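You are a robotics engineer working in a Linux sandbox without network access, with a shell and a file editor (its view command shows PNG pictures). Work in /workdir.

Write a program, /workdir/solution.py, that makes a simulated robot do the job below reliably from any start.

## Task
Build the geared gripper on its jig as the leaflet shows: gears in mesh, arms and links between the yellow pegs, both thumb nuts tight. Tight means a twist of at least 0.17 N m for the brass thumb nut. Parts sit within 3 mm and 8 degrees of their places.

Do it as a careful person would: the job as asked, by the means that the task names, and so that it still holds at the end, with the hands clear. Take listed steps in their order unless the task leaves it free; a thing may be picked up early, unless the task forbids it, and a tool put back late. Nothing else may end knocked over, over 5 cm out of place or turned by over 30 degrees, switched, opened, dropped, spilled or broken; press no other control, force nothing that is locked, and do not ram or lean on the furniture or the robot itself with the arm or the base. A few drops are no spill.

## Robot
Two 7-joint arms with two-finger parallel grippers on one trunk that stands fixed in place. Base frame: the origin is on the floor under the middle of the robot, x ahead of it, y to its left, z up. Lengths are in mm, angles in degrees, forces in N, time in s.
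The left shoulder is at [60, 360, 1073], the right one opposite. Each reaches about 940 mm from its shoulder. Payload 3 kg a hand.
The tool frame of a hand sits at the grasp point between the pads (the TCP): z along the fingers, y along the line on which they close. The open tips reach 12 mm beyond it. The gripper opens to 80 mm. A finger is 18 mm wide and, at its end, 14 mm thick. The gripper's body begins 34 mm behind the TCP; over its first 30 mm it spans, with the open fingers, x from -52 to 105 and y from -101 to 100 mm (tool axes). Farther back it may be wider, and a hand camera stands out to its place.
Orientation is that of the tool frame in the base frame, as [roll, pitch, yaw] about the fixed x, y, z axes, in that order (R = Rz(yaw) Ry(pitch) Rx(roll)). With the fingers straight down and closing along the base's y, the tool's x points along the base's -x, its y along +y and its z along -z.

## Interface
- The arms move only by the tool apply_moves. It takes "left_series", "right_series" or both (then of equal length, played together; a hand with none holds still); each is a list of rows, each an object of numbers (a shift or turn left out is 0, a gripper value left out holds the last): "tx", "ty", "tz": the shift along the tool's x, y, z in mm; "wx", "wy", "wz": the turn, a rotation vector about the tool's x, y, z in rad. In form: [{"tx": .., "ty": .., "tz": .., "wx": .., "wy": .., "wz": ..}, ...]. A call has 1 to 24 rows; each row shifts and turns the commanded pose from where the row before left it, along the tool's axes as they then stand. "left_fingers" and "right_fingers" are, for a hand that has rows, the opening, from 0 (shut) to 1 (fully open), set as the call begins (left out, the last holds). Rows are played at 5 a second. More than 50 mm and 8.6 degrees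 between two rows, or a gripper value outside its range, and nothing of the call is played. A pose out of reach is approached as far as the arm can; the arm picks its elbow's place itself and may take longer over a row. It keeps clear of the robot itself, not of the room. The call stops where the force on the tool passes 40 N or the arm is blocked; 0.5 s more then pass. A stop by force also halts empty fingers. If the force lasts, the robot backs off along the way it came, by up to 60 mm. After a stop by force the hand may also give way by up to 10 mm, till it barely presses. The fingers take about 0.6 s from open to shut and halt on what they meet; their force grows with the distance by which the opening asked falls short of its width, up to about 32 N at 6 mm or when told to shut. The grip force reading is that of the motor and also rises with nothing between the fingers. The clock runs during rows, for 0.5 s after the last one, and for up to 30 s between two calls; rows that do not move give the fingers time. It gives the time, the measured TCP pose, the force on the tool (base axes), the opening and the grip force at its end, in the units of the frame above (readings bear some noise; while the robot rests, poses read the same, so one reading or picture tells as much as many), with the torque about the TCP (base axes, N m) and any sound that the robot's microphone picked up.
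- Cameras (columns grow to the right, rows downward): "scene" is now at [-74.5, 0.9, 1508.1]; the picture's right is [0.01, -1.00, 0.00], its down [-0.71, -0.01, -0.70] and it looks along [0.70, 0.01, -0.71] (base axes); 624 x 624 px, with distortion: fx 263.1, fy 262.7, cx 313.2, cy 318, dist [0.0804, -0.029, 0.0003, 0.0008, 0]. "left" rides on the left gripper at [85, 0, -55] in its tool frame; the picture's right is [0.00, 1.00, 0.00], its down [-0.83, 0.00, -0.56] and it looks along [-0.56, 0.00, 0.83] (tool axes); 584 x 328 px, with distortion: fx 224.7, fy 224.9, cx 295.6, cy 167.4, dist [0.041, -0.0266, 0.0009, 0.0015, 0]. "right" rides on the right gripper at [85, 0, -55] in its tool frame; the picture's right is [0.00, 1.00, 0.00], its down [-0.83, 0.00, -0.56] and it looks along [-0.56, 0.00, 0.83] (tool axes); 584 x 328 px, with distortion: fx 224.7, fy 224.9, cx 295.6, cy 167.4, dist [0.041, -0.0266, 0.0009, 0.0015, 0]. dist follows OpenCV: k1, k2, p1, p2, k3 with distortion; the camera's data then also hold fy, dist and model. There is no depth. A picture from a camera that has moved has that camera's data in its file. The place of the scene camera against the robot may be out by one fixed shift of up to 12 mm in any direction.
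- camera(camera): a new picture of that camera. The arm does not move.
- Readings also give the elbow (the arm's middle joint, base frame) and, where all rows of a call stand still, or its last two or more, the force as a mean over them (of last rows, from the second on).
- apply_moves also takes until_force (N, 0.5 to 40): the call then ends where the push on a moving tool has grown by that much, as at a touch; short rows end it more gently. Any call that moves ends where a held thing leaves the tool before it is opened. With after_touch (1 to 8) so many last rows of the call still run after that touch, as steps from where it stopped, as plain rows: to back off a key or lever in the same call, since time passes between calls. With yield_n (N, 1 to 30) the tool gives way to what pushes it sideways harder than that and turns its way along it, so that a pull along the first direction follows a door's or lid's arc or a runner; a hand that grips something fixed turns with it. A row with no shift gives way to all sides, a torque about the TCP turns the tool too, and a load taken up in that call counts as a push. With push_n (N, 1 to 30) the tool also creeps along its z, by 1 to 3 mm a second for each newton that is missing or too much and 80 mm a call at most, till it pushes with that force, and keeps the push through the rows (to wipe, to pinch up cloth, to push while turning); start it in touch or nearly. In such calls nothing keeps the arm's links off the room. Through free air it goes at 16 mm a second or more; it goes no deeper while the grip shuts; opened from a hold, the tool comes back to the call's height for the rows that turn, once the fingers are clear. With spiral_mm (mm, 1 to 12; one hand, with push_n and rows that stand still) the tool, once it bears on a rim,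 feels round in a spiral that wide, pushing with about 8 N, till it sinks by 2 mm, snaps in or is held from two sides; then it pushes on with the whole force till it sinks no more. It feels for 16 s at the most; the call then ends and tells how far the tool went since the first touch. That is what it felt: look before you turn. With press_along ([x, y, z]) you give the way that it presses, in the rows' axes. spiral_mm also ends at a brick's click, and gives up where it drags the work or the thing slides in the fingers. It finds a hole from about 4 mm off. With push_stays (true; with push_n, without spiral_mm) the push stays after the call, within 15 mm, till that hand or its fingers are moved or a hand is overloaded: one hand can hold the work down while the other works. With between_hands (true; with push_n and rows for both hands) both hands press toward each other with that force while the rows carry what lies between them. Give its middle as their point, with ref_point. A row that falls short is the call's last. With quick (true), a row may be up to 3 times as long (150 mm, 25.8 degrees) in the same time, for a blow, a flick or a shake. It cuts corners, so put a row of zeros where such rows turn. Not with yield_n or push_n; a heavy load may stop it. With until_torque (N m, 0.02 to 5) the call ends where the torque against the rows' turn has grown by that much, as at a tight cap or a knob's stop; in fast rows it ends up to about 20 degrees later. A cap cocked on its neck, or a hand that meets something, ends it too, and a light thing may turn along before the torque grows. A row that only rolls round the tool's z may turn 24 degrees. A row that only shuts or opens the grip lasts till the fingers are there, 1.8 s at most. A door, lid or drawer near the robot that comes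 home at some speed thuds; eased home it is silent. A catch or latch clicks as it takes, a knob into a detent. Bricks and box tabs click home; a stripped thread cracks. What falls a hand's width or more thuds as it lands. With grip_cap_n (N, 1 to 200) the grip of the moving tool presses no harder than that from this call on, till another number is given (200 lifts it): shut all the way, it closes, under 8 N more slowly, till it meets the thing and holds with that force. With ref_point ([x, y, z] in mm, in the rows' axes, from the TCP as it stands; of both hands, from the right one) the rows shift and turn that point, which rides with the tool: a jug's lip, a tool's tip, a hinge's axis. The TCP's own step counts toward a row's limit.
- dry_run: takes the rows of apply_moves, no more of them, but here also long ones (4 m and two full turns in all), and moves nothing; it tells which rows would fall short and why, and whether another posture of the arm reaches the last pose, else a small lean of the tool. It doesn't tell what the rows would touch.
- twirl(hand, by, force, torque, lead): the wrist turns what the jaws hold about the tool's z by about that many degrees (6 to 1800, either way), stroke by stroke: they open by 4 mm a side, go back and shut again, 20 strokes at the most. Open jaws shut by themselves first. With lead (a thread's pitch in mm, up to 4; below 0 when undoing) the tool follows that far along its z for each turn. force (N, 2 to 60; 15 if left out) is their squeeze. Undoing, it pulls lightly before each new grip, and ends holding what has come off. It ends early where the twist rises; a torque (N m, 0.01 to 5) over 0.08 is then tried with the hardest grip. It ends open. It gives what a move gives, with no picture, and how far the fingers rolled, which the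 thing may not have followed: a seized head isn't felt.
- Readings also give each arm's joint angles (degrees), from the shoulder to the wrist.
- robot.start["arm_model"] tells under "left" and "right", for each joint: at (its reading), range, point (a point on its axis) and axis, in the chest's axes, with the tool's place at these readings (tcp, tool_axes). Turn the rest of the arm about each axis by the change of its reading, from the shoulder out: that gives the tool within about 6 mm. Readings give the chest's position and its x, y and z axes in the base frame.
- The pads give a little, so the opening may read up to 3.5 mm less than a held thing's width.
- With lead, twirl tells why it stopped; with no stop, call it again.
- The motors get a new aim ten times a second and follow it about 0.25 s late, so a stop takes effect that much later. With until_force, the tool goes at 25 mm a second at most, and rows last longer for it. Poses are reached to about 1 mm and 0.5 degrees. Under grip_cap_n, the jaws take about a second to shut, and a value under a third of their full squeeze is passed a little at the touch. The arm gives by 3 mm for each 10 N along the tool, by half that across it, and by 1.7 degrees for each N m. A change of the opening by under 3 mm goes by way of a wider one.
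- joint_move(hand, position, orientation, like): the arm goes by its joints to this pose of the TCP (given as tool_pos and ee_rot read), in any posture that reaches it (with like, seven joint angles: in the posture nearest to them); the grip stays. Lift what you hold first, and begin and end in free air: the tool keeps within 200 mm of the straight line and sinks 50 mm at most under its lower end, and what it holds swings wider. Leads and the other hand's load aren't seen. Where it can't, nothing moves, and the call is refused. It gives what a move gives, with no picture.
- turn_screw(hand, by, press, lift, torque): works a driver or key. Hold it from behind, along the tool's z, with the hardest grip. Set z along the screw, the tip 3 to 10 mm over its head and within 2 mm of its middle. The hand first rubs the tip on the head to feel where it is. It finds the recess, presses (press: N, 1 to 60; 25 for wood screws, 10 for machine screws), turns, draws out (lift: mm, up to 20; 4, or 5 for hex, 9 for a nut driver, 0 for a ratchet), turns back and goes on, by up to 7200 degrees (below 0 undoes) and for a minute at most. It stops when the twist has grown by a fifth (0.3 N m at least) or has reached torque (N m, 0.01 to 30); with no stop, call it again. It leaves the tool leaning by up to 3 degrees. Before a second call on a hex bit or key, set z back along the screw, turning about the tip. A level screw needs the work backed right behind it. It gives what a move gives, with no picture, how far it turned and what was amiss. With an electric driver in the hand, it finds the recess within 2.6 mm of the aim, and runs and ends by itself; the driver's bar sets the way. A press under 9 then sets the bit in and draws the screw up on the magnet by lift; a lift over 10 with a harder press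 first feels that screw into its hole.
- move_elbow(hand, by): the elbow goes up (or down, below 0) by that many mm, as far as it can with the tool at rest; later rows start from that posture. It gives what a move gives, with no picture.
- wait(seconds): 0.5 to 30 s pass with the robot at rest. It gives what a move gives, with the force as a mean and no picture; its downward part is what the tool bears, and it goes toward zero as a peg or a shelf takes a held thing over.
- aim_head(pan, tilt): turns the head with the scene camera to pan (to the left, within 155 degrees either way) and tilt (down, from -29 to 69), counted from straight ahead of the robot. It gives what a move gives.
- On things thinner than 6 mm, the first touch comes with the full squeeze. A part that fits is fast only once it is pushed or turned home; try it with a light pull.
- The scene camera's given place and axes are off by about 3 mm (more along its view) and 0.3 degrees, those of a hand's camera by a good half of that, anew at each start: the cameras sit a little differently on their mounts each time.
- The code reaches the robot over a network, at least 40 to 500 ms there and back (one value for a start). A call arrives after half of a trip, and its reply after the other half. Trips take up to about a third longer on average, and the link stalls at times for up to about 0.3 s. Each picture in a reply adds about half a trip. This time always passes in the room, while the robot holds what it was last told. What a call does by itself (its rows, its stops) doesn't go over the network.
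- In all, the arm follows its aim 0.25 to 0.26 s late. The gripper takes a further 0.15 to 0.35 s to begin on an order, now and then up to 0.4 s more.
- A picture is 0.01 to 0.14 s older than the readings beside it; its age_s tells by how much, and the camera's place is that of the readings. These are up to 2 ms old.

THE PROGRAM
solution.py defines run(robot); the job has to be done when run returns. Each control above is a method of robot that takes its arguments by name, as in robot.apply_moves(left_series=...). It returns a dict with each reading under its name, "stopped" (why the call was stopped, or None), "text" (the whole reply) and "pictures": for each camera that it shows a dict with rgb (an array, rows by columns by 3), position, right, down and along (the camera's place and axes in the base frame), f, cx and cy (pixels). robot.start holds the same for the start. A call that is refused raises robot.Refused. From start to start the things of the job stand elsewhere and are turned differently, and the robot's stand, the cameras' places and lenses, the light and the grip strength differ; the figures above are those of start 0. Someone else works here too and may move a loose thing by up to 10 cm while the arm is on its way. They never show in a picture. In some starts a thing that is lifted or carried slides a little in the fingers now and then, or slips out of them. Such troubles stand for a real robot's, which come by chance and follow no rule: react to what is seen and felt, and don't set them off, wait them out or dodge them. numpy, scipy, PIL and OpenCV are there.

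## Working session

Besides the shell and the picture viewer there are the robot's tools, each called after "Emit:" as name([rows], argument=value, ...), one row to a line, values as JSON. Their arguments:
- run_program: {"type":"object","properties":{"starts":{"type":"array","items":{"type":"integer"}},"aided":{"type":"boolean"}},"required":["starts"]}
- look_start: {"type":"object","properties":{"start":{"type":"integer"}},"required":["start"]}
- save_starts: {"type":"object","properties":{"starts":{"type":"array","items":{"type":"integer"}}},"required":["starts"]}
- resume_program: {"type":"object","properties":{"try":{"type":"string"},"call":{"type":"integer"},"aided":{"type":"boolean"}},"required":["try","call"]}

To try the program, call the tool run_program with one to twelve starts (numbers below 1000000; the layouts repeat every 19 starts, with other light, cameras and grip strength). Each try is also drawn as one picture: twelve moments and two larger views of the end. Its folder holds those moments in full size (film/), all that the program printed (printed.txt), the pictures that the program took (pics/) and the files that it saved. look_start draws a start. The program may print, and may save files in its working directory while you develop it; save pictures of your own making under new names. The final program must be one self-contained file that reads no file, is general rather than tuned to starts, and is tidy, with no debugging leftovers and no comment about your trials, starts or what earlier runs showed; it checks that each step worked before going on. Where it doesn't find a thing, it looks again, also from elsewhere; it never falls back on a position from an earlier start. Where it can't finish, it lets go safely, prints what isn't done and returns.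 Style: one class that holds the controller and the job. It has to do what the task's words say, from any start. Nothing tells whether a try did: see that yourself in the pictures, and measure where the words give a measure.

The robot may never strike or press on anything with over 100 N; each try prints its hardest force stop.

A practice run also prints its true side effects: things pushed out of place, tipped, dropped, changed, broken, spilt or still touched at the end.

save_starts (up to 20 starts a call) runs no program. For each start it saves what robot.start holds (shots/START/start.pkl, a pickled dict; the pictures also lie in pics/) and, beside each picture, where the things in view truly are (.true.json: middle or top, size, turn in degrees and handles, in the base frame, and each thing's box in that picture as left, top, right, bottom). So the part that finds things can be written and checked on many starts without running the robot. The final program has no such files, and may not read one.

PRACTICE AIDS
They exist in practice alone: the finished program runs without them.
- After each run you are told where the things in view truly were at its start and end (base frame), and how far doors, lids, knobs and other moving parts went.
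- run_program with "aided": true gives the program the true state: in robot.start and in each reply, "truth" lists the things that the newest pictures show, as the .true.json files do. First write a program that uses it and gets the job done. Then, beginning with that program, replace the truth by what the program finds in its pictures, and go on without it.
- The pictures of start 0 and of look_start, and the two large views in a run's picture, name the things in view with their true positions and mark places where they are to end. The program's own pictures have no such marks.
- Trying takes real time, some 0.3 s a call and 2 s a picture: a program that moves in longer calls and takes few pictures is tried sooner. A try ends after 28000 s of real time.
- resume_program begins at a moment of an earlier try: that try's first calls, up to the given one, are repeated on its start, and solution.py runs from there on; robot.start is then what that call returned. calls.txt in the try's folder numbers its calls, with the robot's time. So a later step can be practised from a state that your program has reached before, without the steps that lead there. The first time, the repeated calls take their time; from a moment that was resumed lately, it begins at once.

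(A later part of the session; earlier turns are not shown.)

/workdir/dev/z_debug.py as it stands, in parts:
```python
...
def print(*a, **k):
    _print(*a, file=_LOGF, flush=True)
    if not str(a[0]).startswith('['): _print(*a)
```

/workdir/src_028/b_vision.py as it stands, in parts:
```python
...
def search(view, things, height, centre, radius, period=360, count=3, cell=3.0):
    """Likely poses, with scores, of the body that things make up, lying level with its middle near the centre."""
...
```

Emit:
run_program(starts=[29,30,31,32,33,34,35,36,37,40])

```text
start 29: the program ran to its end; ended at 891 s after 482 calls; force stops 0; side effects: none; picture: runs/029_start29/film.png
truly, at the start (base frame, mm): gear arm middle [644.0, 81.0, 750.0], turned -27.0 degrees; straight link middle [696.0, -180.0, 750.0], turned 0.0 degrees; left jaw middle [584.0, -97.0, 751.0], turned -170.0 degrees; gear arm middle [638.0, 194.0, 750.0], turned -10.0 degrees; straight link middle [626.0, -230.0, 750.0], turned 174.0 degrees; right jaw middle [737.0, -283.0, 751.0], turned -130.0 degrees; drive pinion middle [645.0, -308.0, 753.0], turned -59.0 degrees; cover plate middle [768.0, 63.0, 744.0], turned -81.0 degrees; brass thumb nut middle [752.0, 159.0, 747.0], turned -178.0 degrees; brass thumb nut middle [714.0, 230.0, 747.0], turned 147.0 degrees; ink pad middle [650.0, -500.0, 808.0], turned -90.0 degrees; gripper jig middle [717.0, -60.0, 762.0], turned -90.0 degrees; blue lead middle [653.0, 345.0, 743.0]; rubber stamp middle [810.0, -490.0, 839.0], turned -90.0 degrees; blue plug middle [742.0, 319.0, 746.0], turned -90.0 degrees; gripper leaflet middle [888.0, -60.0, 889.0], turned -90.0 degrees
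truly, at the end (base frame, mm): gear arm middle [692.0, -31.0, 768.0], turned 38.0 degrees; straight link middle [733.0, -82.0, 768.0], turned -36.0 degrees; left jaw middle [753.0, -26.0, 777.0], turned -90.0 degrees; gear arm middle [692.0, -88.0, 768.0], turned -36.0 degrees; straight link middle [732.0, -37.0, 768.0], turned 38.0 degrees; right jaw middle [754.0, -92.0, 777.0], turned -89.0 degrees; drive pinion middle [648.0, -80.0, 771.0], turned 46.0 degrees; cover plate middle [680.0, -59.0, 770.0], turned -90.0 degrees; brass thumb nut middle [648.0, -46.0, 782.0], turned -124.0 degrees; brass thumb nut middle [702.0, -60.0, 782.0], turned -161.0 degrees; ink pad middle [650.0, -500.0, 808.0], turned -90.0 degrees; test card middle [630.0, -670.0, 800.0], turned -85.0 degrees; red lead middle [654.0, 475.0, 743.0]; blue lead middle [653.0, 345.0, 743.0]; red plug middle [740.0, 449.0, 746.0], turned -90.0 degrees; red plug middle [740.0, 501.0, 746.0], turned -90.0 degrees
front nut: tight with 0.33 N m after 6.2 turns
rear nut: tight with 0.28 N m after 6.1 turns
the gripper is built

start 30: the program ran to its end; ended at 1044 s after 511 calls; force stops 0; side effects: none; picture: runs/029_start30/film.png
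truly, at the start (base frame, mm): gear arm middle [649.0, 135.0, 750.0], turned 4.0 degrees; straight link middle [644.0, -122.0, 750.0], turned -49.0 degrees; left jaw middle [750.0, -150.0, 751.0], turned -61.0 degrees; gear arm middle [648.0, 225.0, 750.0], turned 21.0 degrees; straight link middle [649.0, -228.0, 750.0], turned 170.0 degrees; right jaw middle [747.0, -257.0, 751.0], turned -16.0 degrees; drive pinion middle [582.0, -50.0, 753.0], turned 52.0 degrees; cover plate middle [762.0, 105.0, 744.0], turned -92.0 degrees; brass thumb nut middle [774.0, 183.0, 747.0], turned -174.0 degrees; brass thumb nut middle [738.0, 285.0, 747.0], turned 167.0 degrees; ink pad middle [650.0, -450.0, 808.0], turned -90.0 degrees; rubber stamp middle [810.0, -440.0, 839.0], turned -90.0 degrees; test card middle [630.0, -620.0, 800.0], turned -85.0 degrees; blue lead middle [653.0, 395.0, 743.0]; gripper jig middle [717.0, -10.0, 762.0], turned -90.0 degrees; nail brush middle [830.0, -600.0, 817.0], turned -100.0 degrees
truly, at the end (base frame, mm): gear arm middle [692.0, 19.0, 768.0], turned 38.0 degrees; straight link middle [732.0, 13.0, 768.0], turned 38.0 degrees; left jaw middle [753.0, 25.0, 777.0], turned -90.0 degrees; gear arm middle [692.0, -38.0, 768.0], turned -39.0 degrees; straight link middle [732.0, -32.0, 768.0], turned -39.0 degrees; right jaw middle [753.0, -45.0, 777.0], turned -90.0 degrees; drive pinion middle [647.0, -29.0, 771.0], turned 91.0 degrees; cover plate middle [679.0, -9.0, 770.0], turned -90.0 degrees; brass thumb nut middle [647.0, 5.0, 782.0], turned -42.0 degrees; brass thumb nut middle [701.0, -9.0, 782.0], turned -148.0 degrees; ink pad middle [650.0, -450.0, 808.0], turned -90.0 degrees; test card middle [630.0, -620.0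, 800.0], turned -85.0 degrees; red lead middle [654.0, 525.0, 743.0]; blue lead middle [653.0, 395.0, 743.0]; red plug middle [740.0, 499.0, 746.0], turned -90.0 degrees; blue plug middle [742.0, 421.0, 746.0], turned -90.0 degrees
the fingers shut to 0.1 mm on the nut
front nut: tight with 0.32 N m after 6.1 turns
the nut slipped out of the fingers
rear nut: tight with 0.27 N m after 6.1 turns
the gripper is built

start 31: the program ran to its end; ended at 1066 s after 504 calls; force stops 0; side effects: none; picture: runs/029_start31/film.png
truly, at the start (base frame, mm): gear arm middle [589.0, 130.0, 750.0], turned -9.0 degrees; straight link middle [589.0, -125.0, 750.0], turned 127.0 degrees; left jaw middle [662.0, -156.0, 751.0], turned 174.0 degrees; gear arm middle [590.0, 201.0, 750.0], turned 1.0 degrees; straight link middle [560.0, -201.0, 750.0], turned 6.0 degrees; right jaw middle [727.0, -250.0, 751.0], turned -179.0 degrees; drive pinion middle [811.0, -266.0, 753.0], turned 59.0 degrees; cover plate middle [706.0, 130.0, 744.0], turned -95.0 degrees; brass thumb nut middle [694.0, 204.0, 747.0], turned 147.0 degrees; brass thumb nut middle [620.0, 270.0, 747.0], turned -145.0 degrees; ink pad middle [600.0, -450.0, 808.0], turned -90.0 degrees; gripper leaflet middle [838.0, -10.0, 889.0], turned -90.0 degrees; rubber stamp middle [760.0, -440.0, 839.0], turned -90.0 degrees; blue plug middle [692.0, 369.0, 746.0], turned -90.0 degrees; gripper jig middle [667.0, -10.0, 762.0], turned -90.0 degrees; blue lead middle [603.0, 395.0, 743.0]
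truly, at the end (base frame, mm): gear arm middle [642.0, -39.0, 768.0], turned -37.0 degrees; straight link middle [683.0, -33.0, 768.0], turned -37.0 degrees; left jaw middle [704.0, 23.0, 777.0], turned -89.0 degrees; gear arm middle [642.0, 18.0, 768.0], turned 37.0 degrees; straight link middle [682.0, 12.0, 768.0], turned 38.0 degrees; right jaw middle [705.0, -44.0, 777.0], turned -89.0 degrees; drive pinion middle [597.0, -31.0, 771.0], turned -179.0 degrees; cover plate middle [629.0, -10.0, 770.0], turned -89.0 degrees; brass thumb nut middle [598.0, 3.0, 782.0], turned -163.0 degrees; brass thumb nut middle [652.0, -11.0, 782.0], turned -94.0 degrees; ink pad middle [600.0, -450.0, 808.0], turned -90.0 degrees; test card middle [580.0, -620.0, 800.0], turned -85.0 degrees; red lead middle [604.0, 525.0, 743.0]; blue lead middle [603.0, 395.0, 743.0]; red plug middle [690.0, 499.0, 746.0], turned -90.0 degrees; blue plug middle [692.0, 421.0, 746.0], turned -90.0 degrees
front nut: tight with 0.36 N m after 6.1 turns
rear nut: tight with 0.32 N m after 6.1 turns
the gripper is built

start 32: the program ran to its end; ended at 920 s after 561 calls; force stops 0; side effects: none; picture: runs/029_start32/film.png
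truly, at the start (base frame, mm): gear arm middle [653.0, 62.0, 750.0], turned 11.0 degrees; straight link middle [626.0, -159.0, 750.0], turned -7.0 degrees; left jaw middle [751.0, -219.0, 751.0], turned -89.0 degrees; gear arm middle [636.0, 203.0, 750.0], turned 65.0 degrees; straight link middle [621.0, -237.0, 750.0], turned 174.0 degrees; right jaw middle [701.0, -319.0, 751.0], turned -6.0 degrees; drive pinion middle [767.0, -316.0, 753.0], turned -173.0 degrees; cover plate middle [750.0, 78.0, 744.0], turned 10.0 degrees; brass thumb nut middle [727.0, 162.0, 747.0], turned -168.0 degrees; brass thumb nut middle [812.0, 191.0, 747.0], turned 149.0 degrees; ink pad middle [650.0, -500.0, 808.0], turned -90.0 degrees; gripper jig middle [717.0, -60.0, 762.0], turned -90.0 degrees; blue lead middle [653.0, 345.0, 743.0]; blue plug middle [742.0, 319.0, 746.0], turned -90.0 degrees; blue plug middle [742.0, 371.0, 746.0], turned -90.0 degrees; gripper leaflet middle [890.0, -88.0, 889.0], turned -91.0 degrees
truly, at the end (base frame, mm): gear arm middle [693.0, -31.0, 768.0], turned 38.0 degrees; straight link middle [733.0, -37.0, 768.0], turned 39.0 degrees; left jaw middle [754.0, -26.0, 777.0], turned -89.0 degrees; gear arm middle [693.0, -88.0, 768.0], turned -36.0 degrees; straight link middle [734.0, -82.0, 768.0], turned -37.0 degrees; right jaw middle [756.0, -93.0, 777.0], turned -91.0 degrees; drive pinion middle [648.0, -80.0, 771.0], turned -90.0 degrees; cover plate middle [681.0, -60.0, 770.0], turned -89.0 degrees; brass thumb nut middle [703.0, -60.0, 782.0], turned -110.0 degrees; brass thumb nut middle [649.0, -46.0, 782.0], turned -128.0 degrees; ink pad middle [650.0, -500.0, 808.0], turned -90.0 degrees; red lead middle [654.0, 475.0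, 743.0]; test card middle [630.0, -670.0, 800.0], turned -85.0 degrees; blue lead middle [653.0, 345.0, 743.0]; red plug middle [740.0, 449.0, 746.0], turned -90.0 degrees; red plug middle [740.0, 501.0, 746.0], turned -90.0 degrees
front nut: tight with 0.29 N m after 6.1 turns
rear nut: tight with 0.30 N m after 6.1 turns
the gripper is built

start 33: the program ran to its end; ended at 950 s after 509 calls; force stops 0; side effects: none; picture: runs/029_start33/film.png
truly, at the start (base frame, mm): gear arm middle [668.0, 68.0, 750.0], turned 38.0 degrees; straight link middle [624.0, -190.0, 750.0], turned -1.0 degrees; left jaw middle [720.0, -225.0, 751.0], turned -93.0 degrees; gear arm middle [595.0, 157.0, 750.0], turned -5.0 degrees; straight link middle [591.0, -224.0, 750.0], turned -4.0 degrees; right jaw middle [710.0, -314.0, 751.0], turned -150.0 degrees; drive pinion middle [558.0, -293.0, 753.0], turned 13.0 degrees; cover plate middle [634.0, 248.0, 744.0], turned 72.0 degrees; brass thumb nut middle [752.0, 53.0, 747.0], turned -169.0 degrees; brass thumb nut middle [723.0, 208.0, 747.0], turned 148.0 degrees; ink pad middle [600.0, -500.0, 808.0], turned -90.0 degrees; rubber stamp middle [760.0, -490.0, 839.0], turned -90.0 degrees; gripper jig middle [667.0, -60.0, 762.0], turned -90.0 degrees; blue lead middle [603.0, 345.0, 743.0]; blue plug middle [692.0, 319.0, 746.0], turned -90.0 degrees; gripper leaflet middle [838.0, -60.0, 889.0], turned -90.0 degrees
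truly, at the end (base frame, mm): gear arm middle [643.0, -88.0, 768.0], turned -37.0 degrees; straight link middle [683.0, -37.0, 768.0], turned 38.0 degrees; left jaw middle [706.0, -24.0, 777.0], turned -89.0 degrees; gear arm middle [643.0, -30.0, 768.0], turned 37.0 degrees; straight link middle [683.0, -82.0, 768.0], turned -37.0 degrees; right jaw middle [705.0, -93.0, 777.0], turned -90.0 degrees; drive pinion middle [598.0, -79.0, 771.0], turned 46.0 degrees; cover plate middle [630.0, -59.0, 770.0], turned -90.0 degrees; brass thumb nut middle [598.0, -45.0, 782.0], turned -130.0 degrees; brass thumb nut middle [652.0, -59.0, 782.0], turned -105.0 degrees; ink pad middle [600.0, -500.0, 808.0], turned -90.0 degrees; red lead middle [604.0, 475.0, 743.0]; test card middle [580.0, -670.0, 800.0], turned -85.0 degrees; blue lead middle [603.0, 345.0, 743.0]; red plug middle [690.0, 449.0, 746.0], turned -90.0 degrees; red plug middle [690.0, 501.0, 746.0], turned -90.0 degrees
front nut: tight with 0.28 N m after 6.1 turns
rear nut: tight with 0.33 N m after 6.1 turns
the gripper is built

start 34: the program ran to its end; ended at 928 s after 517 calls; force stops 0; side effects: none; picture: runs/029_start34/film.png
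truly, at the start (base frame, mm): gear arm middle [578.0, 117.0, 750.0], turned -127.0 degrees; straight link middle [596.0, -134.0, 750.0], turned 1.0 degrees; left jaw middle [692.0, -139.0, 751.0], turned -88.0 degrees; gear arm middle [573.0, 264.0, 750.0], turned -105.0 degrees; straight link middle [590.0, -190.0, 750.0], turned -1.0 degrees; right jaw middle [696.0, -243.0, 751.0], turned 48.0 degrees; drive pinion middle [533.0, -77.0, 753.0], turned 109.0 degrees; cover plate middle [712.0, 126.0, 744.0], turned -96.0 degrees; brass thumb nut middle [669.0, 227.0, 747.0], turned 170.0 degrees; brass thumb nut middle [662.0, 296.0, 747.0], turned -17.0 degrees; ink pad middle [600.0, -450.0, 808.0], turned -90.0 degrees; rubber stamp middle [760.0, -440.0, 839.0], turned -90.0 degrees; gripper jig middle [667.0, -10.0, 762.0], turned -90.0 degrees; blue lead middle [603.0, 395.0, 743.0]; gripper leaflet middle [833.0, 8.0, 889.0], turned -90.0 degrees; blue plug middle [692.0, 369.0, 746.0], turned -90.0 degrees
truly, at the end (base frame, mm): gear arm middle [643.0, 19.0, 768.0], turned 37.0 degrees; straight link middle [684.0, 13.0, 768.0], turned 38.0 degrees; left jaw middle [706.0, 24.0, 777.0], turned -89.0 degrees; gear arm middle [643.0, -39.0, 768.0], turned -37.0 degrees; straight link middle [684.0, -33.0, 768.0], turned -36.0 degrees; right jaw middle [706.0, -43.0, 777.0], turned -90.0 degrees; drive pinion middle [598.0, -30.0, 771.0], turned 134.0 degrees; cover plate middle [631.0, -10.0, 770.0], turned -90.0 degrees; brass thumb nut middle [599.0, 4.0, 782.0], turned -136.0 degrees; brass thumb nut middle [653.0, -10.0, 782.0], turned 36.0 degrees; ink pad middle [600.0, -450.0, 808.0], turned -90.0 degrees; test card middle [580.0, -620.0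, 800.0], turned -85.0 degrees; red lead middle [604.0, 525.0, 743.0]; blue lead middle [603.0, 395.0, 743.0]; red plug middle [690.0, 499.0, 746.0], turned -90.0 degrees; blue plug middle [692.0, 421.0, 746.0], turned -90.0 degrees
front nut: tight with 0.32 N m after 6.1 turns
rear nut: tight with 0.28 N m after 6.1 turns
the gripper is built

start 35: the program ran to its end; ended at 957 s after 575 calls; force stops 0; side effects: none; picture: runs/029_start35/film.png
truly, at the start (base frame, mm): gear arm middle [590.0, 83.0, 750.0], turned 0.0 degrees; straight link middle [609.0, -164.0, 750.0], turned -35.0 degrees; left jaw middle [725.0, -172.0, 751.0], turned -86.0 degrees; gear arm middle [566.0, 180.0, 750.0], turned -11.0 degrees; straight link middle [603.0, -265.0, 750.0], turned -30.0 degrees; right jaw middle [716.0, -282.0, 751.0], turned -90.0 degrees; drive pinion middle [549.0, -319.0, 753.0], turned 166.0 degrees; cover plate middle [710.0, 58.0, 744.0], turned -93.0 degrees; brass thumb nut middle [678.0, 143.0, 747.0], turned 179.0 degrees; brass thumb nut middle [750.0, 156.0, 747.0], turned 135.0 degrees; ink pad middle [600.0, -500.0, 808.0], turned -90.0 degrees; blue lead middle [603.0, 345.0, 743.0]; blue plug middle [692.0, 319.0, 746.0], turned -90.0 degrees; rubber stamp middle [760.0, -490.0, 839.0], turned -90.0 degrees; blue plug middle [692.0, 371.0, 746.0], turned -90.0 degrees; gripper jig middle [667.0, -60.0, 762.0], turned -90.0 degrees
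truly, at the end (base frame, mm): gear arm middle [642.0, -89.0, 768.0], turned -39.0 degrees; straight link middle [683.0, -38.0, 768.0], turned 37.0 degrees; left jaw middle [704.0, -27.0, 777.0], turned -90.0 degrees; gear arm middle [643.0, -32.0, 768.0], turned 37.0 degrees; straight link middle [683.0, -83.0, 768.0], turned -38.0 degrees; right jaw middle [703.0, -94.0, 777.0], turned -89.0 degrees; drive pinion middle [598.0, -80.0, 771.0], turned -85.0 degrees; cover plate middle [630.0, -60.0, 770.0], turned -90.0 degrees; brass thumb nut middle [652.0, -60.0, 782.0], turned -117.0 degrees; brass thumb nut middle [598.0, -46.0, 782.0], turned -168.0 degrees; ink pad middle [600.0, -500.0, 808.0], turned -90.0 degrees; red lead middle [604.0, 475.0, 743.0]; test card middle [580.0, -670.0, 800.0], turned -85.0 degrees; blue lead middle [603.0, 345.0, 743.0]; red plug middle [690.0, 449.0, 746.0], turned -90.0 degrees; red plug middle [690.0, 501.0, 746.0], turned -90.0 degrees
the pinion does not go down
front nut: tight with 0.30 N m after 6.1 turns
rear nut: tight with 0.27 N m after 6.1 turns
the gripper is built

start 36: the program ran to its end; ended at 833 s after 489 calls; force stops 0; side effects: none; picture: runs/029_start36/film.png
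truly, at the start (base frame, mm): gear arm middle [590.0, 56.0, 750.0], turned -9.0 degrees; straight link middle [570.0, -185.0, 750.0], turned -18.0 degrees; left jaw middle [700.0, -219.0, 751.0], turned 50.0 degrees; gear arm middle [589.0, 147.0, 750.0], turned -43.0 degrees; straight link middle [564.0, -229.0, 750.0], turned -5.0 degrees; right jaw middle [573.0, -312.0, 751.0], turned 144.0 degrees; drive pinion middle [676.0, -298.0, 753.0], turned 100.0 degrees; cover plate middle [711.0, 74.0, 744.0], turned -87.0 degrees; brass thumb nut middle [688.0, 171.0, 747.0], turned -170.0 degrees; brass thumb nut middle [739.0, 194.0, 747.0], turned -38.0 degrees; blue plug middle [692.0, 319.0, 746.0], turned -90.0 degrees; blue lead middle [603.0, 345.0, 743.0]; blue plug middle [692.0, 371.0, 746.0], turned -90.0 degrees; ink pad middle [600.0, -500.0, 808.0], turned -90.0 degrees; red plug middle [690.0, 449.0, 746.0], turned -90.0 degrees; gripper leaflet middle [838.0, -60.0, 889.0], turned -90.0 degrees
truly, at the end (base frame, mm): gear arm middle [642.0, -89.0, 768.0], turned -38.0 degrees; straight link middle [683.0, -37.0, 768.0], turned 37.0 degrees; left jaw middle [704.0, -26.0, 777.0], turned -90.0 degrees; gear arm middle [643.0, -32.0, 768.0], turned 38.0 degrees; straight link middle [683.0, -83.0, 768.0], turned -37.0 degrees; right jaw middle [704.0, -94.0, 777.0], turned -89.0 degrees; drive pinion middle [598.0, -80.0, 771.0], turned -179.0 degrees; cover plate middle [630.0, -60.0, 770.0], turned -90.0 degrees; brass thumb nut middle [652.0, -60.0, 782.0], turned -115.0 degrees; brass thumb nut middle [598.0, -46.0, 782.0], turned 51.0 degrees; ink pad middle [600.0, -500.0, 808.0], turned -90.0 degrees; red lead middle [604.0, 475.0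, 743.0]; test card middle [580.0, -670.0, 800.0], turned -85.0 degrees; blue lead middle [603.0, 345.0, 743.0]; red plug middle [690.0, 449.0, 746.0], turned -90.0 degrees; red plug middle [690.0, 501.0, 746.0], turned -90.0 degrees
the fingers shut to 0.0 mm on the right jaw
front nut: tight with 0.27 N m after 6.1 turns
rear nut: tight with 0.30 N m after 6.1 turns
the gripper is built

start 37: the program ran to its end; ended at 961 s after 563 calls; force stops 0; side effects: none; picture: runs/029_start37/film.png
truly, at the start (base frame, mm): gear arm middle [558.0, 111.0, 750.0], turned 94.0 degrees; straight link middle [560.0, -115.0, 750.0], turned -21.0 degrees; left jaw middle [720.0, -203.0, 751.0], turned 53.0 degrees; gear arm middle [583.0, 223.0, 750.0], turned -5.0 degrees; straight link middle [560.0, -183.0, 750.0], turned 38.0 degrees; right jaw middle [603.0, -269.0, 751.0], turned 41.0 degrees; drive pinion middle [529.0, -17.0, 753.0], turned 33.0 degrees; cover plate middle [726.0, 126.0, 744.0], turned -90.0 degrees; brass thumb nut middle [684.0, 216.0, 747.0], turned 148.0 degrees; brass thumb nut middle [773.0, 233.0, 747.0], turned -106.0 degrees; ink pad middle [600.0, -450.0, 808.0], turned -90.0 degrees; gripper jig middle [667.0, -10.0, 762.0], turned -90.0 degrees; gripper leaflet middle [838.0, -10.0, 889.0], turned -90.0 degrees; rubber stamp middle [760.0, -440.0, 839.0], turned -90.0 degrees; blue lead middle [603.0, 395.0, 743.0]
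truly, at the end (base frame, mm): gear arm middle [642.0, 19.0, 768.0], turned 38.0 degrees; straight link middle [683.0, 13.0, 768.0], turned 38.0 degrees; left jaw middle [705.0, 24.0, 777.0], turned -90.0 degrees; gear arm middle [642.0, -38.0, 768.0], turned -36.0 degrees; straight link middle [683.0, -32.0, 768.0], turned -36.0 degrees; right jaw middle [705.0, -42.0, 777.0], turned -90.0 degrees; drive pinion middle [598.0, -30.0, 771.0], turned 44.0 degrees; cover plate middle [631.0, -9.0, 770.0], turned -90.0 degrees; brass thumb nut middle [652.0, -10.0, 782.0], turned -165.0 degrees; brass thumb nut middle [598.0, 5.0, 782.0], turned -151.0 degrees; ink pad middle [600.0, -450.0, 808.0], turned -90.0 degrees; test card middle [580.0, -620.0, 800.0], turned -85.0 degrees; red lead middle [604.0, 525.0, 743.0]; blue lead middle [603.0, 395.0, 743.0]; red plug middle [690.0, 499.0, 746.0], turned -90.0 degrees; blue plug middle [692.0, 421.0, 746.0], turned -90.0 degrees
front nut: tight with 0.34 N m after 6.1 turns
rear nut: tight with 0.30 N m after 6.1 turns
the gripper is built

start 40: the program ran to its end; ended at 1100 s after 517 calls; force stops 0; side effects: none; picture: runs/029_start40/film.png
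truly, at the start (base frame, mm): gear arm middle [589.0, 175.0, 750.0], turned 64.0 degrees; straight link middle [671.0, -126.0, 750.0], turned -179.0 degrees; left jaw middle [724.0, -65.0, 751.0], turned -91.0 degrees; gear arm middle [575.0, 298.0, 750.0], turned -37.0 degrees; straight link middle [584.0, -84.0, 750.0], turned 1.0 degrees; right jaw middle [639.0, -194.0, 751.0], turned -73.0 degrees; drive pinion middle [741.0, -185.0, 753.0], turned 110.0 degrees; cover plate middle [701.0, 171.0, 744.0], turned -89.0 degrees; brass thumb nut middle [707.0, 240.0, 747.0], turned 179.0 degrees; brass thumb nut middle [752.0, 275.0, 747.0], turned 177.0 degrees; rubber stamp middle [760.0, -390.0, 839.0], turned -90.0 degrees; ink pad middle [600.0, -400.0, 808.0], turned -90.0 degrees; gripper jig middle [667.0, 40.0, 762.0], turned -90.0 degrees; gripper leaflet middle [838.0, 40.0, 889.0], turned -90.0 degrees; blue lead middle [603.0, 445.0, 743.0]; blue plug middle [692.0, 419.0, 746.0], turned -90.0 degrees
truly, at the end (base frame, mm): gear arm middle [642.0, 69.0, 768.0], turned 38.0 degrees; straight link middle [683.0, 17.0, 768.0], turned -37.0 degrees; left jaw middle [705.0, 75.0, 777.0], turned -90.0 degrees; gear arm middle [642.0, 11.0, 768.0], turned -38.0 degrees; straight link middle [682.0, 63.0, 768.0], turned 38.0 degrees; right jaw middle [705.0, 6.0, 777.0], turned -89.0 degrees; drive pinion middle [598.0, 20.0, 771.0], turned 90.0 degrees; cover plate middle [630.0, 40.0, 770.0], turned -89.0 degrees; brass thumb nut middle [652.0, 40.0, 782.0], turned -120.0 degrees; brass thumb nut middle [598.0, 54.0, 782.0], turned -90.0 degrees; ink pad middle [600.0, -400.0, 808.0], turned -90.0 degrees; test card middle [580.0, -570.0, 800.0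], turned -85.0 degrees; blue lead middle [603.0, 445.0, 743.0]; red lead middle [604.0, 575.0, 743.0]; blue plug middle [692.0, 471.0, 746.0], turned -90.0 degrees; blue plug middle [692.0, 419.0, 746.0], turned -90.0 degrees
front nut: tight with 0.28 N m after 6.1 turns
rear nut: tight with 0.33 N m after 6.1 turns
the gripper is built
```

```bash
cd /workdir; grep -B9 -A12 "fingers shut" runs/029_start30/log.txt | grep -v "joints\|fit " | cut -c1-260; echo; grep -B9 -A10 "fingers shut" runs/029_start36/log.txt | grep -v "joints\|fit " | cut -c1-260
```

```text
[ 532.2 #281] inspected ['left jaw', 'right jaw', 'cover']
[ 532.2 #281] verified cover [0.08, 0.19, 0.0, -0.24, 0.0, 0.0]
[ 532.2 #281] plan front nut nut left grasp [0.0, 0.0, 19.5, 0.0, 0.0, 0.0] at [773.67, 182.89, 758.97, -8.82, 0.0, 0.0] cost 1.0 open 37.0 direct
[ 535.8 #283] scan left nut(738,285,3) nut*(774,183,8)
[ 535.8 #283] plan front nut nut left grasp [0.0, 0.0, 19.5, 0.0, 0.0, 0.0] at [773.94, 183.41, 758.97, -7.22, 0.0, 0.0] cost 0.1 open 37.0 direct
[ 547.5 #289] release [773.98, 182.98, 760.17, -6.8, 0.0, 0.0] F [0.  0.1 0. ] w 0.1
the fingers shut to 0.1 mm on the nut
[ 549.0 #290] RECOVER
[ 549.0 #290] release [773.88, 182.88, 760.17, -6.8, 0.0, 0.0] F [-0.1  0.2 -0.6] w 36.8
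[ 553.3 #294] scan left nut(738,285,2)
[ 553.3 #294] plan front nut nut left grasp [0.0, 0.0, 19.5, 0.0, 0.0, 0.0] at [738.4, 284.79, 758.97, 1.76, 0.0, 0.0] cost 1.0 open 37.0 direct
[ 560.0 #299] scan left nut*(686,198,4) nut*(739,286,11)
[ 560.0 #299] plan front nut nut left grasp [0.0, 0.0, 19.5, 0.0, 0.0, 0.0] at [738.62, 285.62, 758.97, -4.34, 0.0, 0.0] cost 0.2 open 37.0 direct
[ 571.4 #306] held nut 23.5 [-0.08, 0.03, -19.27, 0.0, 0.1, 0.08] ref [-0.02, 0.03, -19.29, 0.0, -0.2, 0.08]

[ 341.8 #226] inspected ['left gear arm', 'right gear arm', 'left link', 'right link', 'left jaw']
[ 341.8 #226] verified left jaw [-0.14, 0.44, 0.0, 0.34, 0.0, 0.0]
[ 341.8 #226] plan right jaw right jaw right grasp [14.9, 4.85, 15.36, -161.95, 10.0, 0.0] at [580.08, -288.38, 754.88, 71.75, 10.0, 0.0] cost 7.3 open 23.2 direct
[ 348.2 #230] scan right cover(712,70,3) nut(689,171,7) nut(740,194,10) right jaw*(574,-312,-126)
[ 348.2 #230] plan right jaw right jaw right grasp [14.9, 4.85, 15.36, -161.95, 10.0, 0.0] at [580.06, -289.09, 754.88, 72.28, 10.0, 0.0] cost 6.4 open 23.2 direct
[ 358.6 #236] release [580.92, -289.16, 753.83, 72.3, 10.0, 0.1] F [0.1 0.5 0.3] w 0.0
the fingers shut to 0.0 mm on the right jaw
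[ 360.0 #237] RECOVER
[ 360.0 #237] release [580.92, -289.16, 753.83, 72.3, 10.0, 0.1] F [-0.1 -0.7 -0.3] w 22.9
[ 364.1 #241] scan right cover(712,70,3) nut(689,171,7) nut(740,194,10) right jaw*(645,-279,-75)
[ 364.1 #241] plan right jaw right jaw right grasp [16.88, 5.5, 14.5, 18.05, 0.0, 0.0] at [631.7, -260.5, 754.02, -56.81, 0.0, 0.0] cost 1.0 open 27.2 direct
[ 372.5 #245] scan right cover(712,70,3) nut(689,171,7) nut(740,194,10) right jaw*(644,-278,-75)
[ 372.5 #245] plan right jaw right jaw right grasp [16.88, 5.5, 14.5, 18.05, 0.0, 0.0] at [631.46, -259.86, 754.02, -56.7, 0.0, 0.0] cost 0.0 open 27.2 direct
[ 382.9 #252] held right jaw 13.5 [-17.83, -0.43, -14.83, -18.05, 0.09, -0.11] ref [-17.79, -0.43, -14.92, -18.05, -0.22, -0.01]
```

```bash
cd /workdir; awk '/plan left gear arm/{f=1} f{print} /verified pinion/{exit}' runs/029_start35/log.txt | grep -v "joints\|scan" | grep -n "" | awk -F: '$1>14' | cut -c1-200 | head -90
```

```text
15:[ 130.8 #87]    fit locate_jig jig q 0.95 [0.07, -0.12, 0.0, -0.2, 0.0, 0.0]
16:[ 130.8 #87]    fit inspect gear arm q 0.98 [0.1, -0.01, 0.0, -0.09, 0.0, 0.0]
17:[ 130.8 #87] inspected ['left gear arm']
18:[ 130.8 #87] verified left gear arm [-0.07, 0.01, 0.0, -0.42, 0.0, 0.0]
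19:[ 130.8 #87] plan right gear arm gear arm right grasp [42.0, 0.0, 14.5, 0.0, 0.0, 0.0] at [617.69, 83.24, 754.28, -0.5, 0.0, 0.0] cost 3.0 open 25.2 direct
20:[ 133.2 #89] plan right gear arm gear arm right grasp [42.0, 0.0, 14.5, 0.0, 0.0, 0.0] at [618.05, 83.31, 754.28, -0.54, 0.0, 0.0] cost 2.0 open 25.2 direct
21:[ 144.0 #96]    fit measure_hold gear arm q 0.82 [0.4, -0.0, 0.0, -0.21, 0.0, 0.0]
22:[ 144.0 #96]    fit measure_hold gear arm q 0.85 [0.02, 0.0, 0.02, -0.0, -0.18, 0.0]
23:[ 144.0 #96] held gear arm 11.8 [-41.77, -0.01, -14.69, -0.21, -0.31, -0.03] ref [-41.75, -0.01, -14.67, -0.21, -0.49, -0.03]
24:[ 148.1 #99]    fit locate_jig jig q 0.84 [0.2, -0.31, 0.0, 0.17, 0.0, 0.0]
25:[ 148.1 #99]    fit check_hold gear arm q 0.77 [-0.06, -0.0, -0.06, 0.0, 0.54, -0.0]
26:[ 148.1 #99]    fit check_hold gear arm q 0.26 [-0.83, -0.0, 2.22, 0.0, 5.6, -0.02]
27:[ 148.1 #99]    fit check_hold gear arm q 0.24 [0.65, 0.0, -2.0, 0.0, 3.82, -0.01]
28:[ 148.1 #99]    fit check_hold gear arm q 0.09 [-0.74, -0.0, -3.47, -0.0, -1.86, 0.01]
29:[ 148.1 #99]    fit check_hold gear arm q 0.17 [1.82, 0.01, -2.94, 0.0, 2.44, -0.01]
30:[ 148.1 #99] hold same [-41.77, -0.01, -14.69, -0.21, -0.31, -0.03] []
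31:[ 153.5 #104] over right gear arm err [0.62 0.49] lift 2.8 open 25.2
32:[ 161.9 #106] release [666.45, -105.56, 774.38, -37.1, 0.1, 0.1] F [-0.2 -0.9 -0.1] w 11.8
33:[ 166.0 #110]    fit locate_jig jig q 0.94 [-0.08, 0.21, 0.0, 0.01, 0.0, 0.0]
34:[ 166.0 #110]    fit inspect gear arm q 0.97 [0.02, -0.04, 0.0, 0.0, 0.0, 0.0]
35:[ 166.0 #110]    fit inspect gear arm q 0.95 [-0.06, 0.02, 0.0, 0.16, 0.0, 0.0]
36:[ 166.0 #110] inspected ['left gear arm', 'right gear arm']
37:[ 166.0 #110] verified right gear arm [0.34, 0.19, 0.0, 0.5, 0.0, 0.0]
38:[ 166.0 #110] plan pinion pinion right grasp [-3.79, -1.57, 26.33, 22.5, -20.0, 0.0] at [548.97, -314.45, 766.11, -81.32, -20.0, 0.0] cost 7.7 open 23.1 direct
39:[ 169.6 #113] plan pinion pinion right grasp [-3.79, -1.57, 26.33, 22.5, -20.0, 0.0] at [548.37, -315.05, 766.11, -81.17, -20.0, 0.0] cost 6.7 open 23.1 direct
40:[ 179.0 #120]    fit measure_hold pinion q 0.67 [0.5, 0.11, 0.0, 0.0, 0.0, 0.0]
41:[ 179.0 #120]    fit measure_hold pinion q 0.63 [-0.0, -0.0, 0.01, -0.0, 0.0, 0.0]
42:[ 179.0 #120] held pinion 10.8 [-4.69, -0.08, -25.52, -23.75, 18.21, -7.81] ref [-4.69, -0.08, -25.5, -23.75, 18.21, -7.81]
43:[ 185.2 #123]    fit locate_jig jig q 0.79 [-0.23, 0.49, 0.0, 0.08, 0.0, 0.0]
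44:[ 185.2 #123]    fit check_hold pinion q 0.76 [0.02, 0.01, -0.06, -0.0, 0.0, -0.0]
45:[ 185.2 #123] hold same [-4.69, -0.08, -25.52, -23.75, 18.21, -7.81] []
46:[ 190.4 #128] over pinion err [-0.17  0.31] lift 0.2 open 23.1
47:[ 190.4 #129]    reply TOUCH [] [597.4, -83.7, 787.2] F [-0.9, -0.6, -0.1] T [-0.03, 0.03, 0.0]
48:[ 197.4 #131]    reply TOUCH [] [597.1, -83.6, 787.0] F [0.0, 0.5, -0.3] T [0.0, -0.02, 0.0]
49:[ 200.2 #133]    reply TOUCH [] [597.6, -83.3, 786.9] F [-1.2, 0.8, 0.1] T [0.0, 0.01, -0.03]
50:[ 203.0 #135]    reply TOUCH [] [596.9, -83.8, 787.2] F [0.4, 0.9, -0.3] T [0.0, -0.01, 0.0]
51:[ 206.5 #137]    reply TOUCH [] [597.0, -84.0, 787.3] F [0.4, 2.9, -1.7] T [0.08, 0.03, 0.01]
52:[ 209.8 #139]    reply TOUCH [] [597.4, -83.5, 786.9] F [-0.3, 0.9, 0.8] T [-0.02, 0.0, -0.01]
53:[ 213.4 #141]    reply TOUCH [] [597.3, -83.8, 787.2] F [-0.1, 0.5, 0.1] T [0.02, 0.01, 0.0]
54:[ 216.5 #143]    reply TOUCH [] [597.3, -82.9, 787.4] F [-0.5, -0.3, 0.1] T [0.0, 0.0, -0.02]
55:[ 219.5 #145]    reply TOUCH [] [597.5, -83.3, 787.4] F [0.5, -0.6, 0.6] T [0.0, -0.01, -0.02]
56:[ 222.7 #147]    reply TOUCH [] [597.3, -84.3, 787.1] F [0.1, 2.9, -0.4] T [0.09, 0.0, -0.03]
57:[ 225.6 #149]    reply TOUCH [] [597.5, -83.4, 788.3] F [-3.8, 0.3, 0.6] T [-0.01, 0.07, 0.0]
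58:[ 227.8 #151]    reply TOUCH [] [597.2, -83.7, 787.0] F [-0.5, 0.9, 1.2] T [0.03, 0.0, -0.02]
59:[ 231.5 #153]    reply TOUCH [] [598.0, -83.7, 787.0] F [-1.5, 2.1, 1.1] T [0.03, 0.03, 0.01]
60:[ 235.0 #155]    reply TOUCH [] [597.3, -83.0, 787.1] F [0.9, 0.5, 0.2] T [0.0, 0.04, -0.03]
61:[ 238.1 #157]    reply TOUCH [] [597.2, -83.7, 787.2] F [0.3, 2.5, -0.5] T [0.07, -0.01, -0.01]
62:[ 241.4 #159]    reply TOUCH [] [598.0, -83.3, 787.4] F [-0.4, 0.1, 0.4] T [0.01, 0.0, 0.0]
63:[ 244.1 #161]    reply TOUCH [] [596.9, -83.4, 787.2] F [0.9, -0.2, -0.2] T [0.02, -0.01, 0.0]
64:the pinion does not go down
65:[ 245.9 #161] RECOVER
66:[ 246.9 #162] put down
67:[ 254.2 #168]    reply TOUCH [] [650.5, -152.5, 769.5] F [1.3, 0.3, 1.0] T [0.04, 0.0, 0.01]
68:[ 256.1 #168] release [650.65, -152.06, 769.58, 67.7, -19.7, -0.0] F [1.3 0.3 1. ] w 10.5
69:[ 259.8 #172] plan pinion pinion right grasp [0.0, 0.0, 25.0, 22.5, 0.0, 0.0] at [652.21, -148.67, 764.78, 67.59, 0.0, 0.0] cost 0.1 open 23.1 direct
70:[ 262.8 #175] plan pinion pinion right grasp [0.0, 0.0, 25.0, 22.5, 0.0, 0.0] at [652.36, -148.47, 764.78, 66.86, 0.0, 0.0] cost 0.0 open 23.1 direct
71:[ 272.5 #182]    fit measure_hold pinion q 0.76 [-0.03, -0.16, 0.0, 0.0, 0.0, 0.0]
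72:[ 272.5 #182]    fit measure_hold pinion q 0.76 [-0.0, 0.0, -0.02, -0.0, 0.0, -0.0]
73:[ 272.5 #182] held pinion 10.9 [1.04, -0.19, -24.81, -22.5, -0.23, -0.02] ref [1.04, -0.19, -24.82, -22.5, -0.23, -0.02]
74:[ 276.3 #185]    fit locate_jig jig q 0.79 [-0.11, -0.45, 0.0, 0.01, 0.0, 0.0]
75:[ 276.3 #185]    fit check_hold pinion q 0.56 [-0.0, 0.0, -0.08, -0.0, 0.0, 0.0]
76:[ 276.3 #185] hold same [1.04, -0.19, -24.81, -22.5, -0.23, -0.02] []
77:[ 281.7 #190] over pinion err [0.83 0.18] lift 0.0 open 19.1
78:[ 281.7 #191]    reply TOUCH [] [598.7, -80.5, 792.7] F [-0.7, 0.0, -0.4] T [0.0, 0.0, 0.03]
79:[ 285.9 #193]    reply TOUCH [] [598.7, -80.4, 787.2] F [-0.6, 0.7, 0.2] T [0.0, 0.03, 0.0]
80:[ 291.1 #195]    reply TOUCH [] [598.7, -80.5, 788.0] F [-0.7, 0.0, -0.3] T [0.0, -0.03, 0.03]
81:[ 294.2 #197]    reply TOUCH [] [598.8, -80.4, 788.9] F [-2.4, -1.0, 0.7] T [-0.01, 0.08, -0.01]
82:[ 296.7 #199]    reply TOUCH [] [598.7, -80.6, 791.2] F [-0.6, -0.8, 0.4] T [-0.02, 0.06, 0.01]
83:[ 298.7 #201]    reply TOUCH [] [598.7, -80.5, 788.8] F [-3.9, -0.2, 1.2] T [-0.03, 0.05, 0.01]
84:[ 302.6 #203]    reply TOUCH [] [598.8, -80.2, 790.7] F [-2.9, -0.2, -0.3] T [-0.02, 0.08, -0.04]
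85:[ 304.9 #205]    reply TOUCH [] [598.7, -80.8, 787.7] F [-0.2, 0.9, 0.3] T [0.0, 0.02, 0.01]
86:[ 309.0 #207]    reply TOUCH [] [598.9, -80.2, 788.5] F [-3.2, -1.0, 0.3] T [-0.02, 0.04, 0.01]
87:[ 311.0 #209]    reply TOUCH [] [599.2, -80.3, 789.1] F [-3.2, 0.0, 1.0] T [-0.03, 0.07, 0.03]
88:[ 317.6 #211] release [598.15, -79.86, 782.88, 26.1, 0.0, -0.0] F [-0.6  0.1  0.9] w 10.9
89:[ 321.7 #215]    fit locate_jig jig q 0.86 [-0.06, -0.07, 0.0, -0.27, 0.0, 0.0]
90:[ 321.7 #215]    fit inspect gear arm q 0.91 [0.31, -0.12, 0.0, 0.23, 0.0, 0.0]
91:[ 321.7 #215]    fit inspect gear arm q 0.93 [0.18, 0.51, 0.0, -0.99, 0.0, 0.0]
92:[ 321.7 #215]    fit inspect pinion q 0.82 [-0.24, -0.14, 0.0, 1.55, 0.0, 0.0]
93:[ 321.7 #215] inspected ['left gear arm', 'right gear arm', 'pinion']
94:[ 321.7 #215] verified pinion [-0.08, 0.21, 0.0, 5.21, 0.0, 0.0]
```

View /workdir/runs/029_start35/film.png

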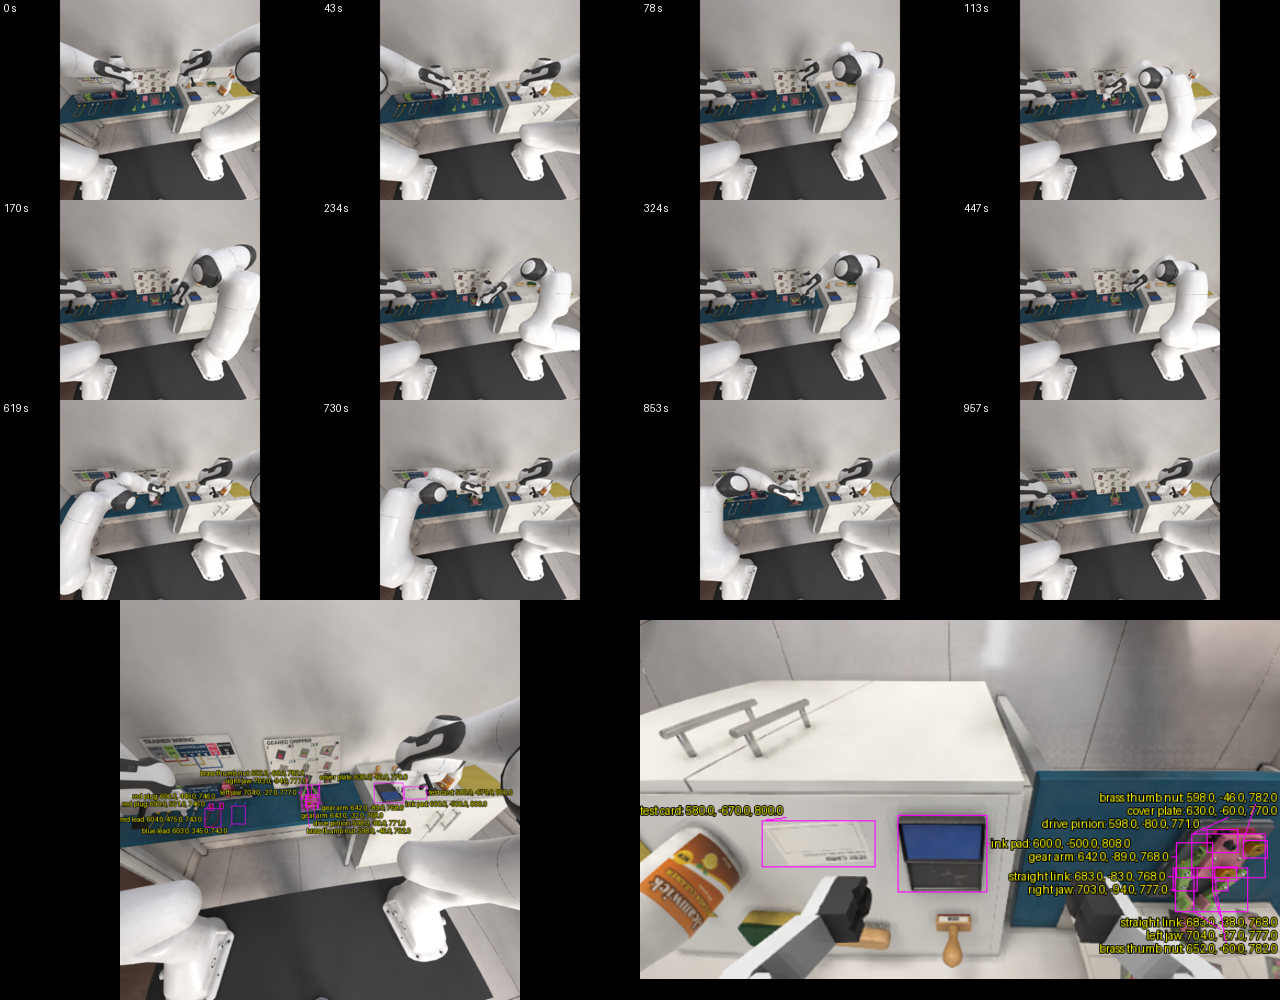

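```bash
cd /workdir; cat > dev/pi.py <<'E'
import re,glob,sys
name=sys.argv[1]
for f in sorted(glob.glob('/workdir/runs/02[2-9]*/log.txt')+glob.glob('/workdir/runs/03*/log.txt')):
    on=False; out=[]
    for l in open(f):
        if 'over '+name in l: on=True; out.append('| '+re.search(r'err \[.*?\] lift [\d.]+',l)[0])
        elif on and 'TOUCH' in l:
            m=re.search(r"\[\] \[(.*?)\] F \[(.*?)\]",l)
            if m: p=eval(m[1]); F=eval(m[2]); out.append(f'{p[2]:.1f}')
        elif on and 'release' in l: on=False; out.append('R'+re.search(r'release \[.*?, .*?, (.*?),',l)[1])
        elif 'verified '+name in l: out.append('V'+re.search(r'\[[^\[]*\]$',l.strip())[0])
    if out: print(f.split('/')[-2],' '.join(out)[:230])
E
python dev/pi.py pinion
```

```text
022_start10 | err [-0.05  0.52] lift 0.0 R782.64 V[0.4, -0.01, 0.0, 0.13, 0.0, 0.0]
022_start3 | err [0.2  0.49] lift 0.0 R782.79 V[-0.47, -0.13, 0.0, -0.7, 0.0, 0.0]
022_start6 | err [-0.47  0.13] lift 0.0 796.2 782.6 R782.25 V[-0.12, 0.37, 0.0, -45.46, 0.0, 0.0]
023_start1 | err [-0.23  0.48] lift 0.0 795.7 R782.48 V[-0.0, 0.32, 0.0, -44.42, 0.0, 0.0]
023_start11 | err [0.27 0.45] lift 0.0 R782.09 V[0.19, 0.39, 0.0, -46.83, 0.0, 0.0]
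023_start14 | err [ 0.28 -0.58] lift 0.0 798.0 784.6 R784.06 V[-0.01, -0.11, 0.0, -93.41, 0.0, 0.0]
023_start16 | err [-0.08  0.26] lift 0.0 791.2 785.6 R785.51 V[-0.01, -0.0, 0.0, 45.49, 0.0, 0.0]
023_start5 | err [-0.2  -0.37] lift 0.0 793.2 R782.55 V[-0.41, -0.01, 0.0, 2.08, 0.0, 0.0]
023_start8 | err [ 0.26 -0.97] lift 0.0 783.2 R782.73 V[-0.15, -0.31, 0.0, -45.2, 0.0, 0.0]
024_start1 | err [-0.3   0.25] lift 0.0 782.9 R782.38 V[-0.23, -0.01, 0.0, -45.84, 0.0, 0.0]
024_start11 | err [ 0.15 -0.26] lift 0.0 R781.49 V[-0.36, -0.28, 0.0, -47.08, 0.0, 0.0]
024_start14 | err [-0.81 -0.14] lift 0.0 R784.06 V[-0.27, -0.48, 0.0, -91.61, 0.0, 0.0]
024_start18 | err [ 0.04 -0.9 ] lift 0.0 R782.9 V[0.09, -0.37, 0.0, -46.51, 0.0, 0.0]
024_start21 | err [-0.43 -0.27] lift 0.0 781.1 R781.35 V[-0.64, 0.12, 0.0, 1.35, 0.0, 0.0]
024_start23 | err [-0.17 -0.24] lift 0.0 R783.88 V[-0.1, 0.0, -0.0, -44.42, 0.0, 0.0]
025_start1 | err [-0.31  0.38] lift 0.0 793.5 787.6 R783.58 V[0.06, 0.07, 0.0, -44.14, 0.0, 0.0]
025_start11 | err [-0.68 -0.6 ] lift 0.0 782.9 R782.59 V[-0.4, -0.06, 0.0, -44.87, 0.0, 0.0]
025_start18 | err [-1.43  0.94] lift 0.0 792.0 786.6 R782.9 V[0.36, -0.19, 0.0, -44.1, 0.0, 0.0]
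025_start21 | err [-0.83  0.61] lift 0.0 792.3 785.8 R783.25 V[-0.2, 0.24, 0.0, 0.13, 0.0, 0.0]
026_start19 | err [0.22 0.19] lift 0.0 R783.1 V[-0.45, 0.2, 0.0, -43.89, 0.0, 0.0]
026_start20 | err [0.3  0.14] lift 0.0 R783.14 V[-0.02, 0.24, 0.0, -45.64, 0.0, 0.0]
026_start22 | err [-0.64  0.44] lift 0.0 R783.2 V[-0.28, 0.15, 0.0, 0.16, 0.0, 0.0]
026_start24 | err [-0.56 -0.54] lift 0.0 789.8 R784.77 V[-0.2, -0.07, -0.0, 1.16, 0.0, 0.0]
026_start25 | err [1.19 1.21] lift 0.0 797.1 796.2 796.7 797.7 797.5 796.5 797.2 792.1 791.6 R783.27 V[0.31, 0.08, -0.0, 4.05, 0.0, 0.0]
026_start26 | err [-0.41  1.02] lift 0.0 790.5 790.9 R783.32 V[0.02, -0.19, 0.0, -41.37, 0.0, 0.0]
026_start27 | err [ 0.53 -0.6 ] lift 0.0 R784.05 V[-0.4, -0.09, 0.0, 1.43, 0.0, 0.0]
026_start28 | err [ 0.11 -0.43] lift 0.0 R782.63 V[0.06, 0.0, 0.0, 0.19, 0.0, 0.0]
029_start29 | err [-0.06 -0.3 ] lift 0.0 797.3 R783.27 V[-0.44, -0.26, 0.0, 0.05, 0.0, 0.0]
029_start30 | err [-0.59 -0.2 ] lift 0.0 R782.17 V[-0.28, -0.01, 0.0, -44.65, 0.0, 0.0]
029_start31 | err [-0.27 -0.47] lift 0.0 782.7 R782.86 V[-0.17, -0.19, 0.0, -0.29, 0.0, 0.0]
029_start32 | err [-0.18  0.12] lift 0.0 797.6 797.7 798.4 784.5 R784.57 V[-0.27, 0.23, 0.0, 1.07, 0.0, 0.0]
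029_start33 | err [0.23 0.47] lift 0.0 785.2 R784.92 V[0.18, 0.63, 0.0, -95.91, 0.0, 0.0]
029_start34 | err [ 0.08 -0.58] lift 0.0 797.2 793.0 792.9 795.4 789.1 790.2 790.6 786.0 R785.49 V[0.41, -0.14, 0.0, -46.77, 0.0, 0.0]
029_start35 | err [-0.17  0.31] lift 0.2 787.2 787.0 786.9 787.2 787.3 786.9 787.2 787.4 787.4 787.1 788.3 787.0 787.0 787.1 787.2 787.4 787.2 769.5 R769.58 | err [0.83 0.18] lift 0.0 792.7 787.2 788.0 788.9 791.2 788.8 790.7 787.7 788.5 789.
029_start36 | err [-0.57  0.31] lift 0.0 R783.83 V[-0.01, -0.21, 0.0, -0.61, 0.0, 0.0]
029_start37 | err [ 0.3  -0.33] lift 0.0 789.0 R782.65 V[-0.6, 0.02, 0.0, -47.75, 0.0, 0.0]
029_start40 | err [-0.16  0.19] lift 0.0 R783.12 V[-0.16, 0.26, -0.0, 0.66, 0.0, 0.0]
```

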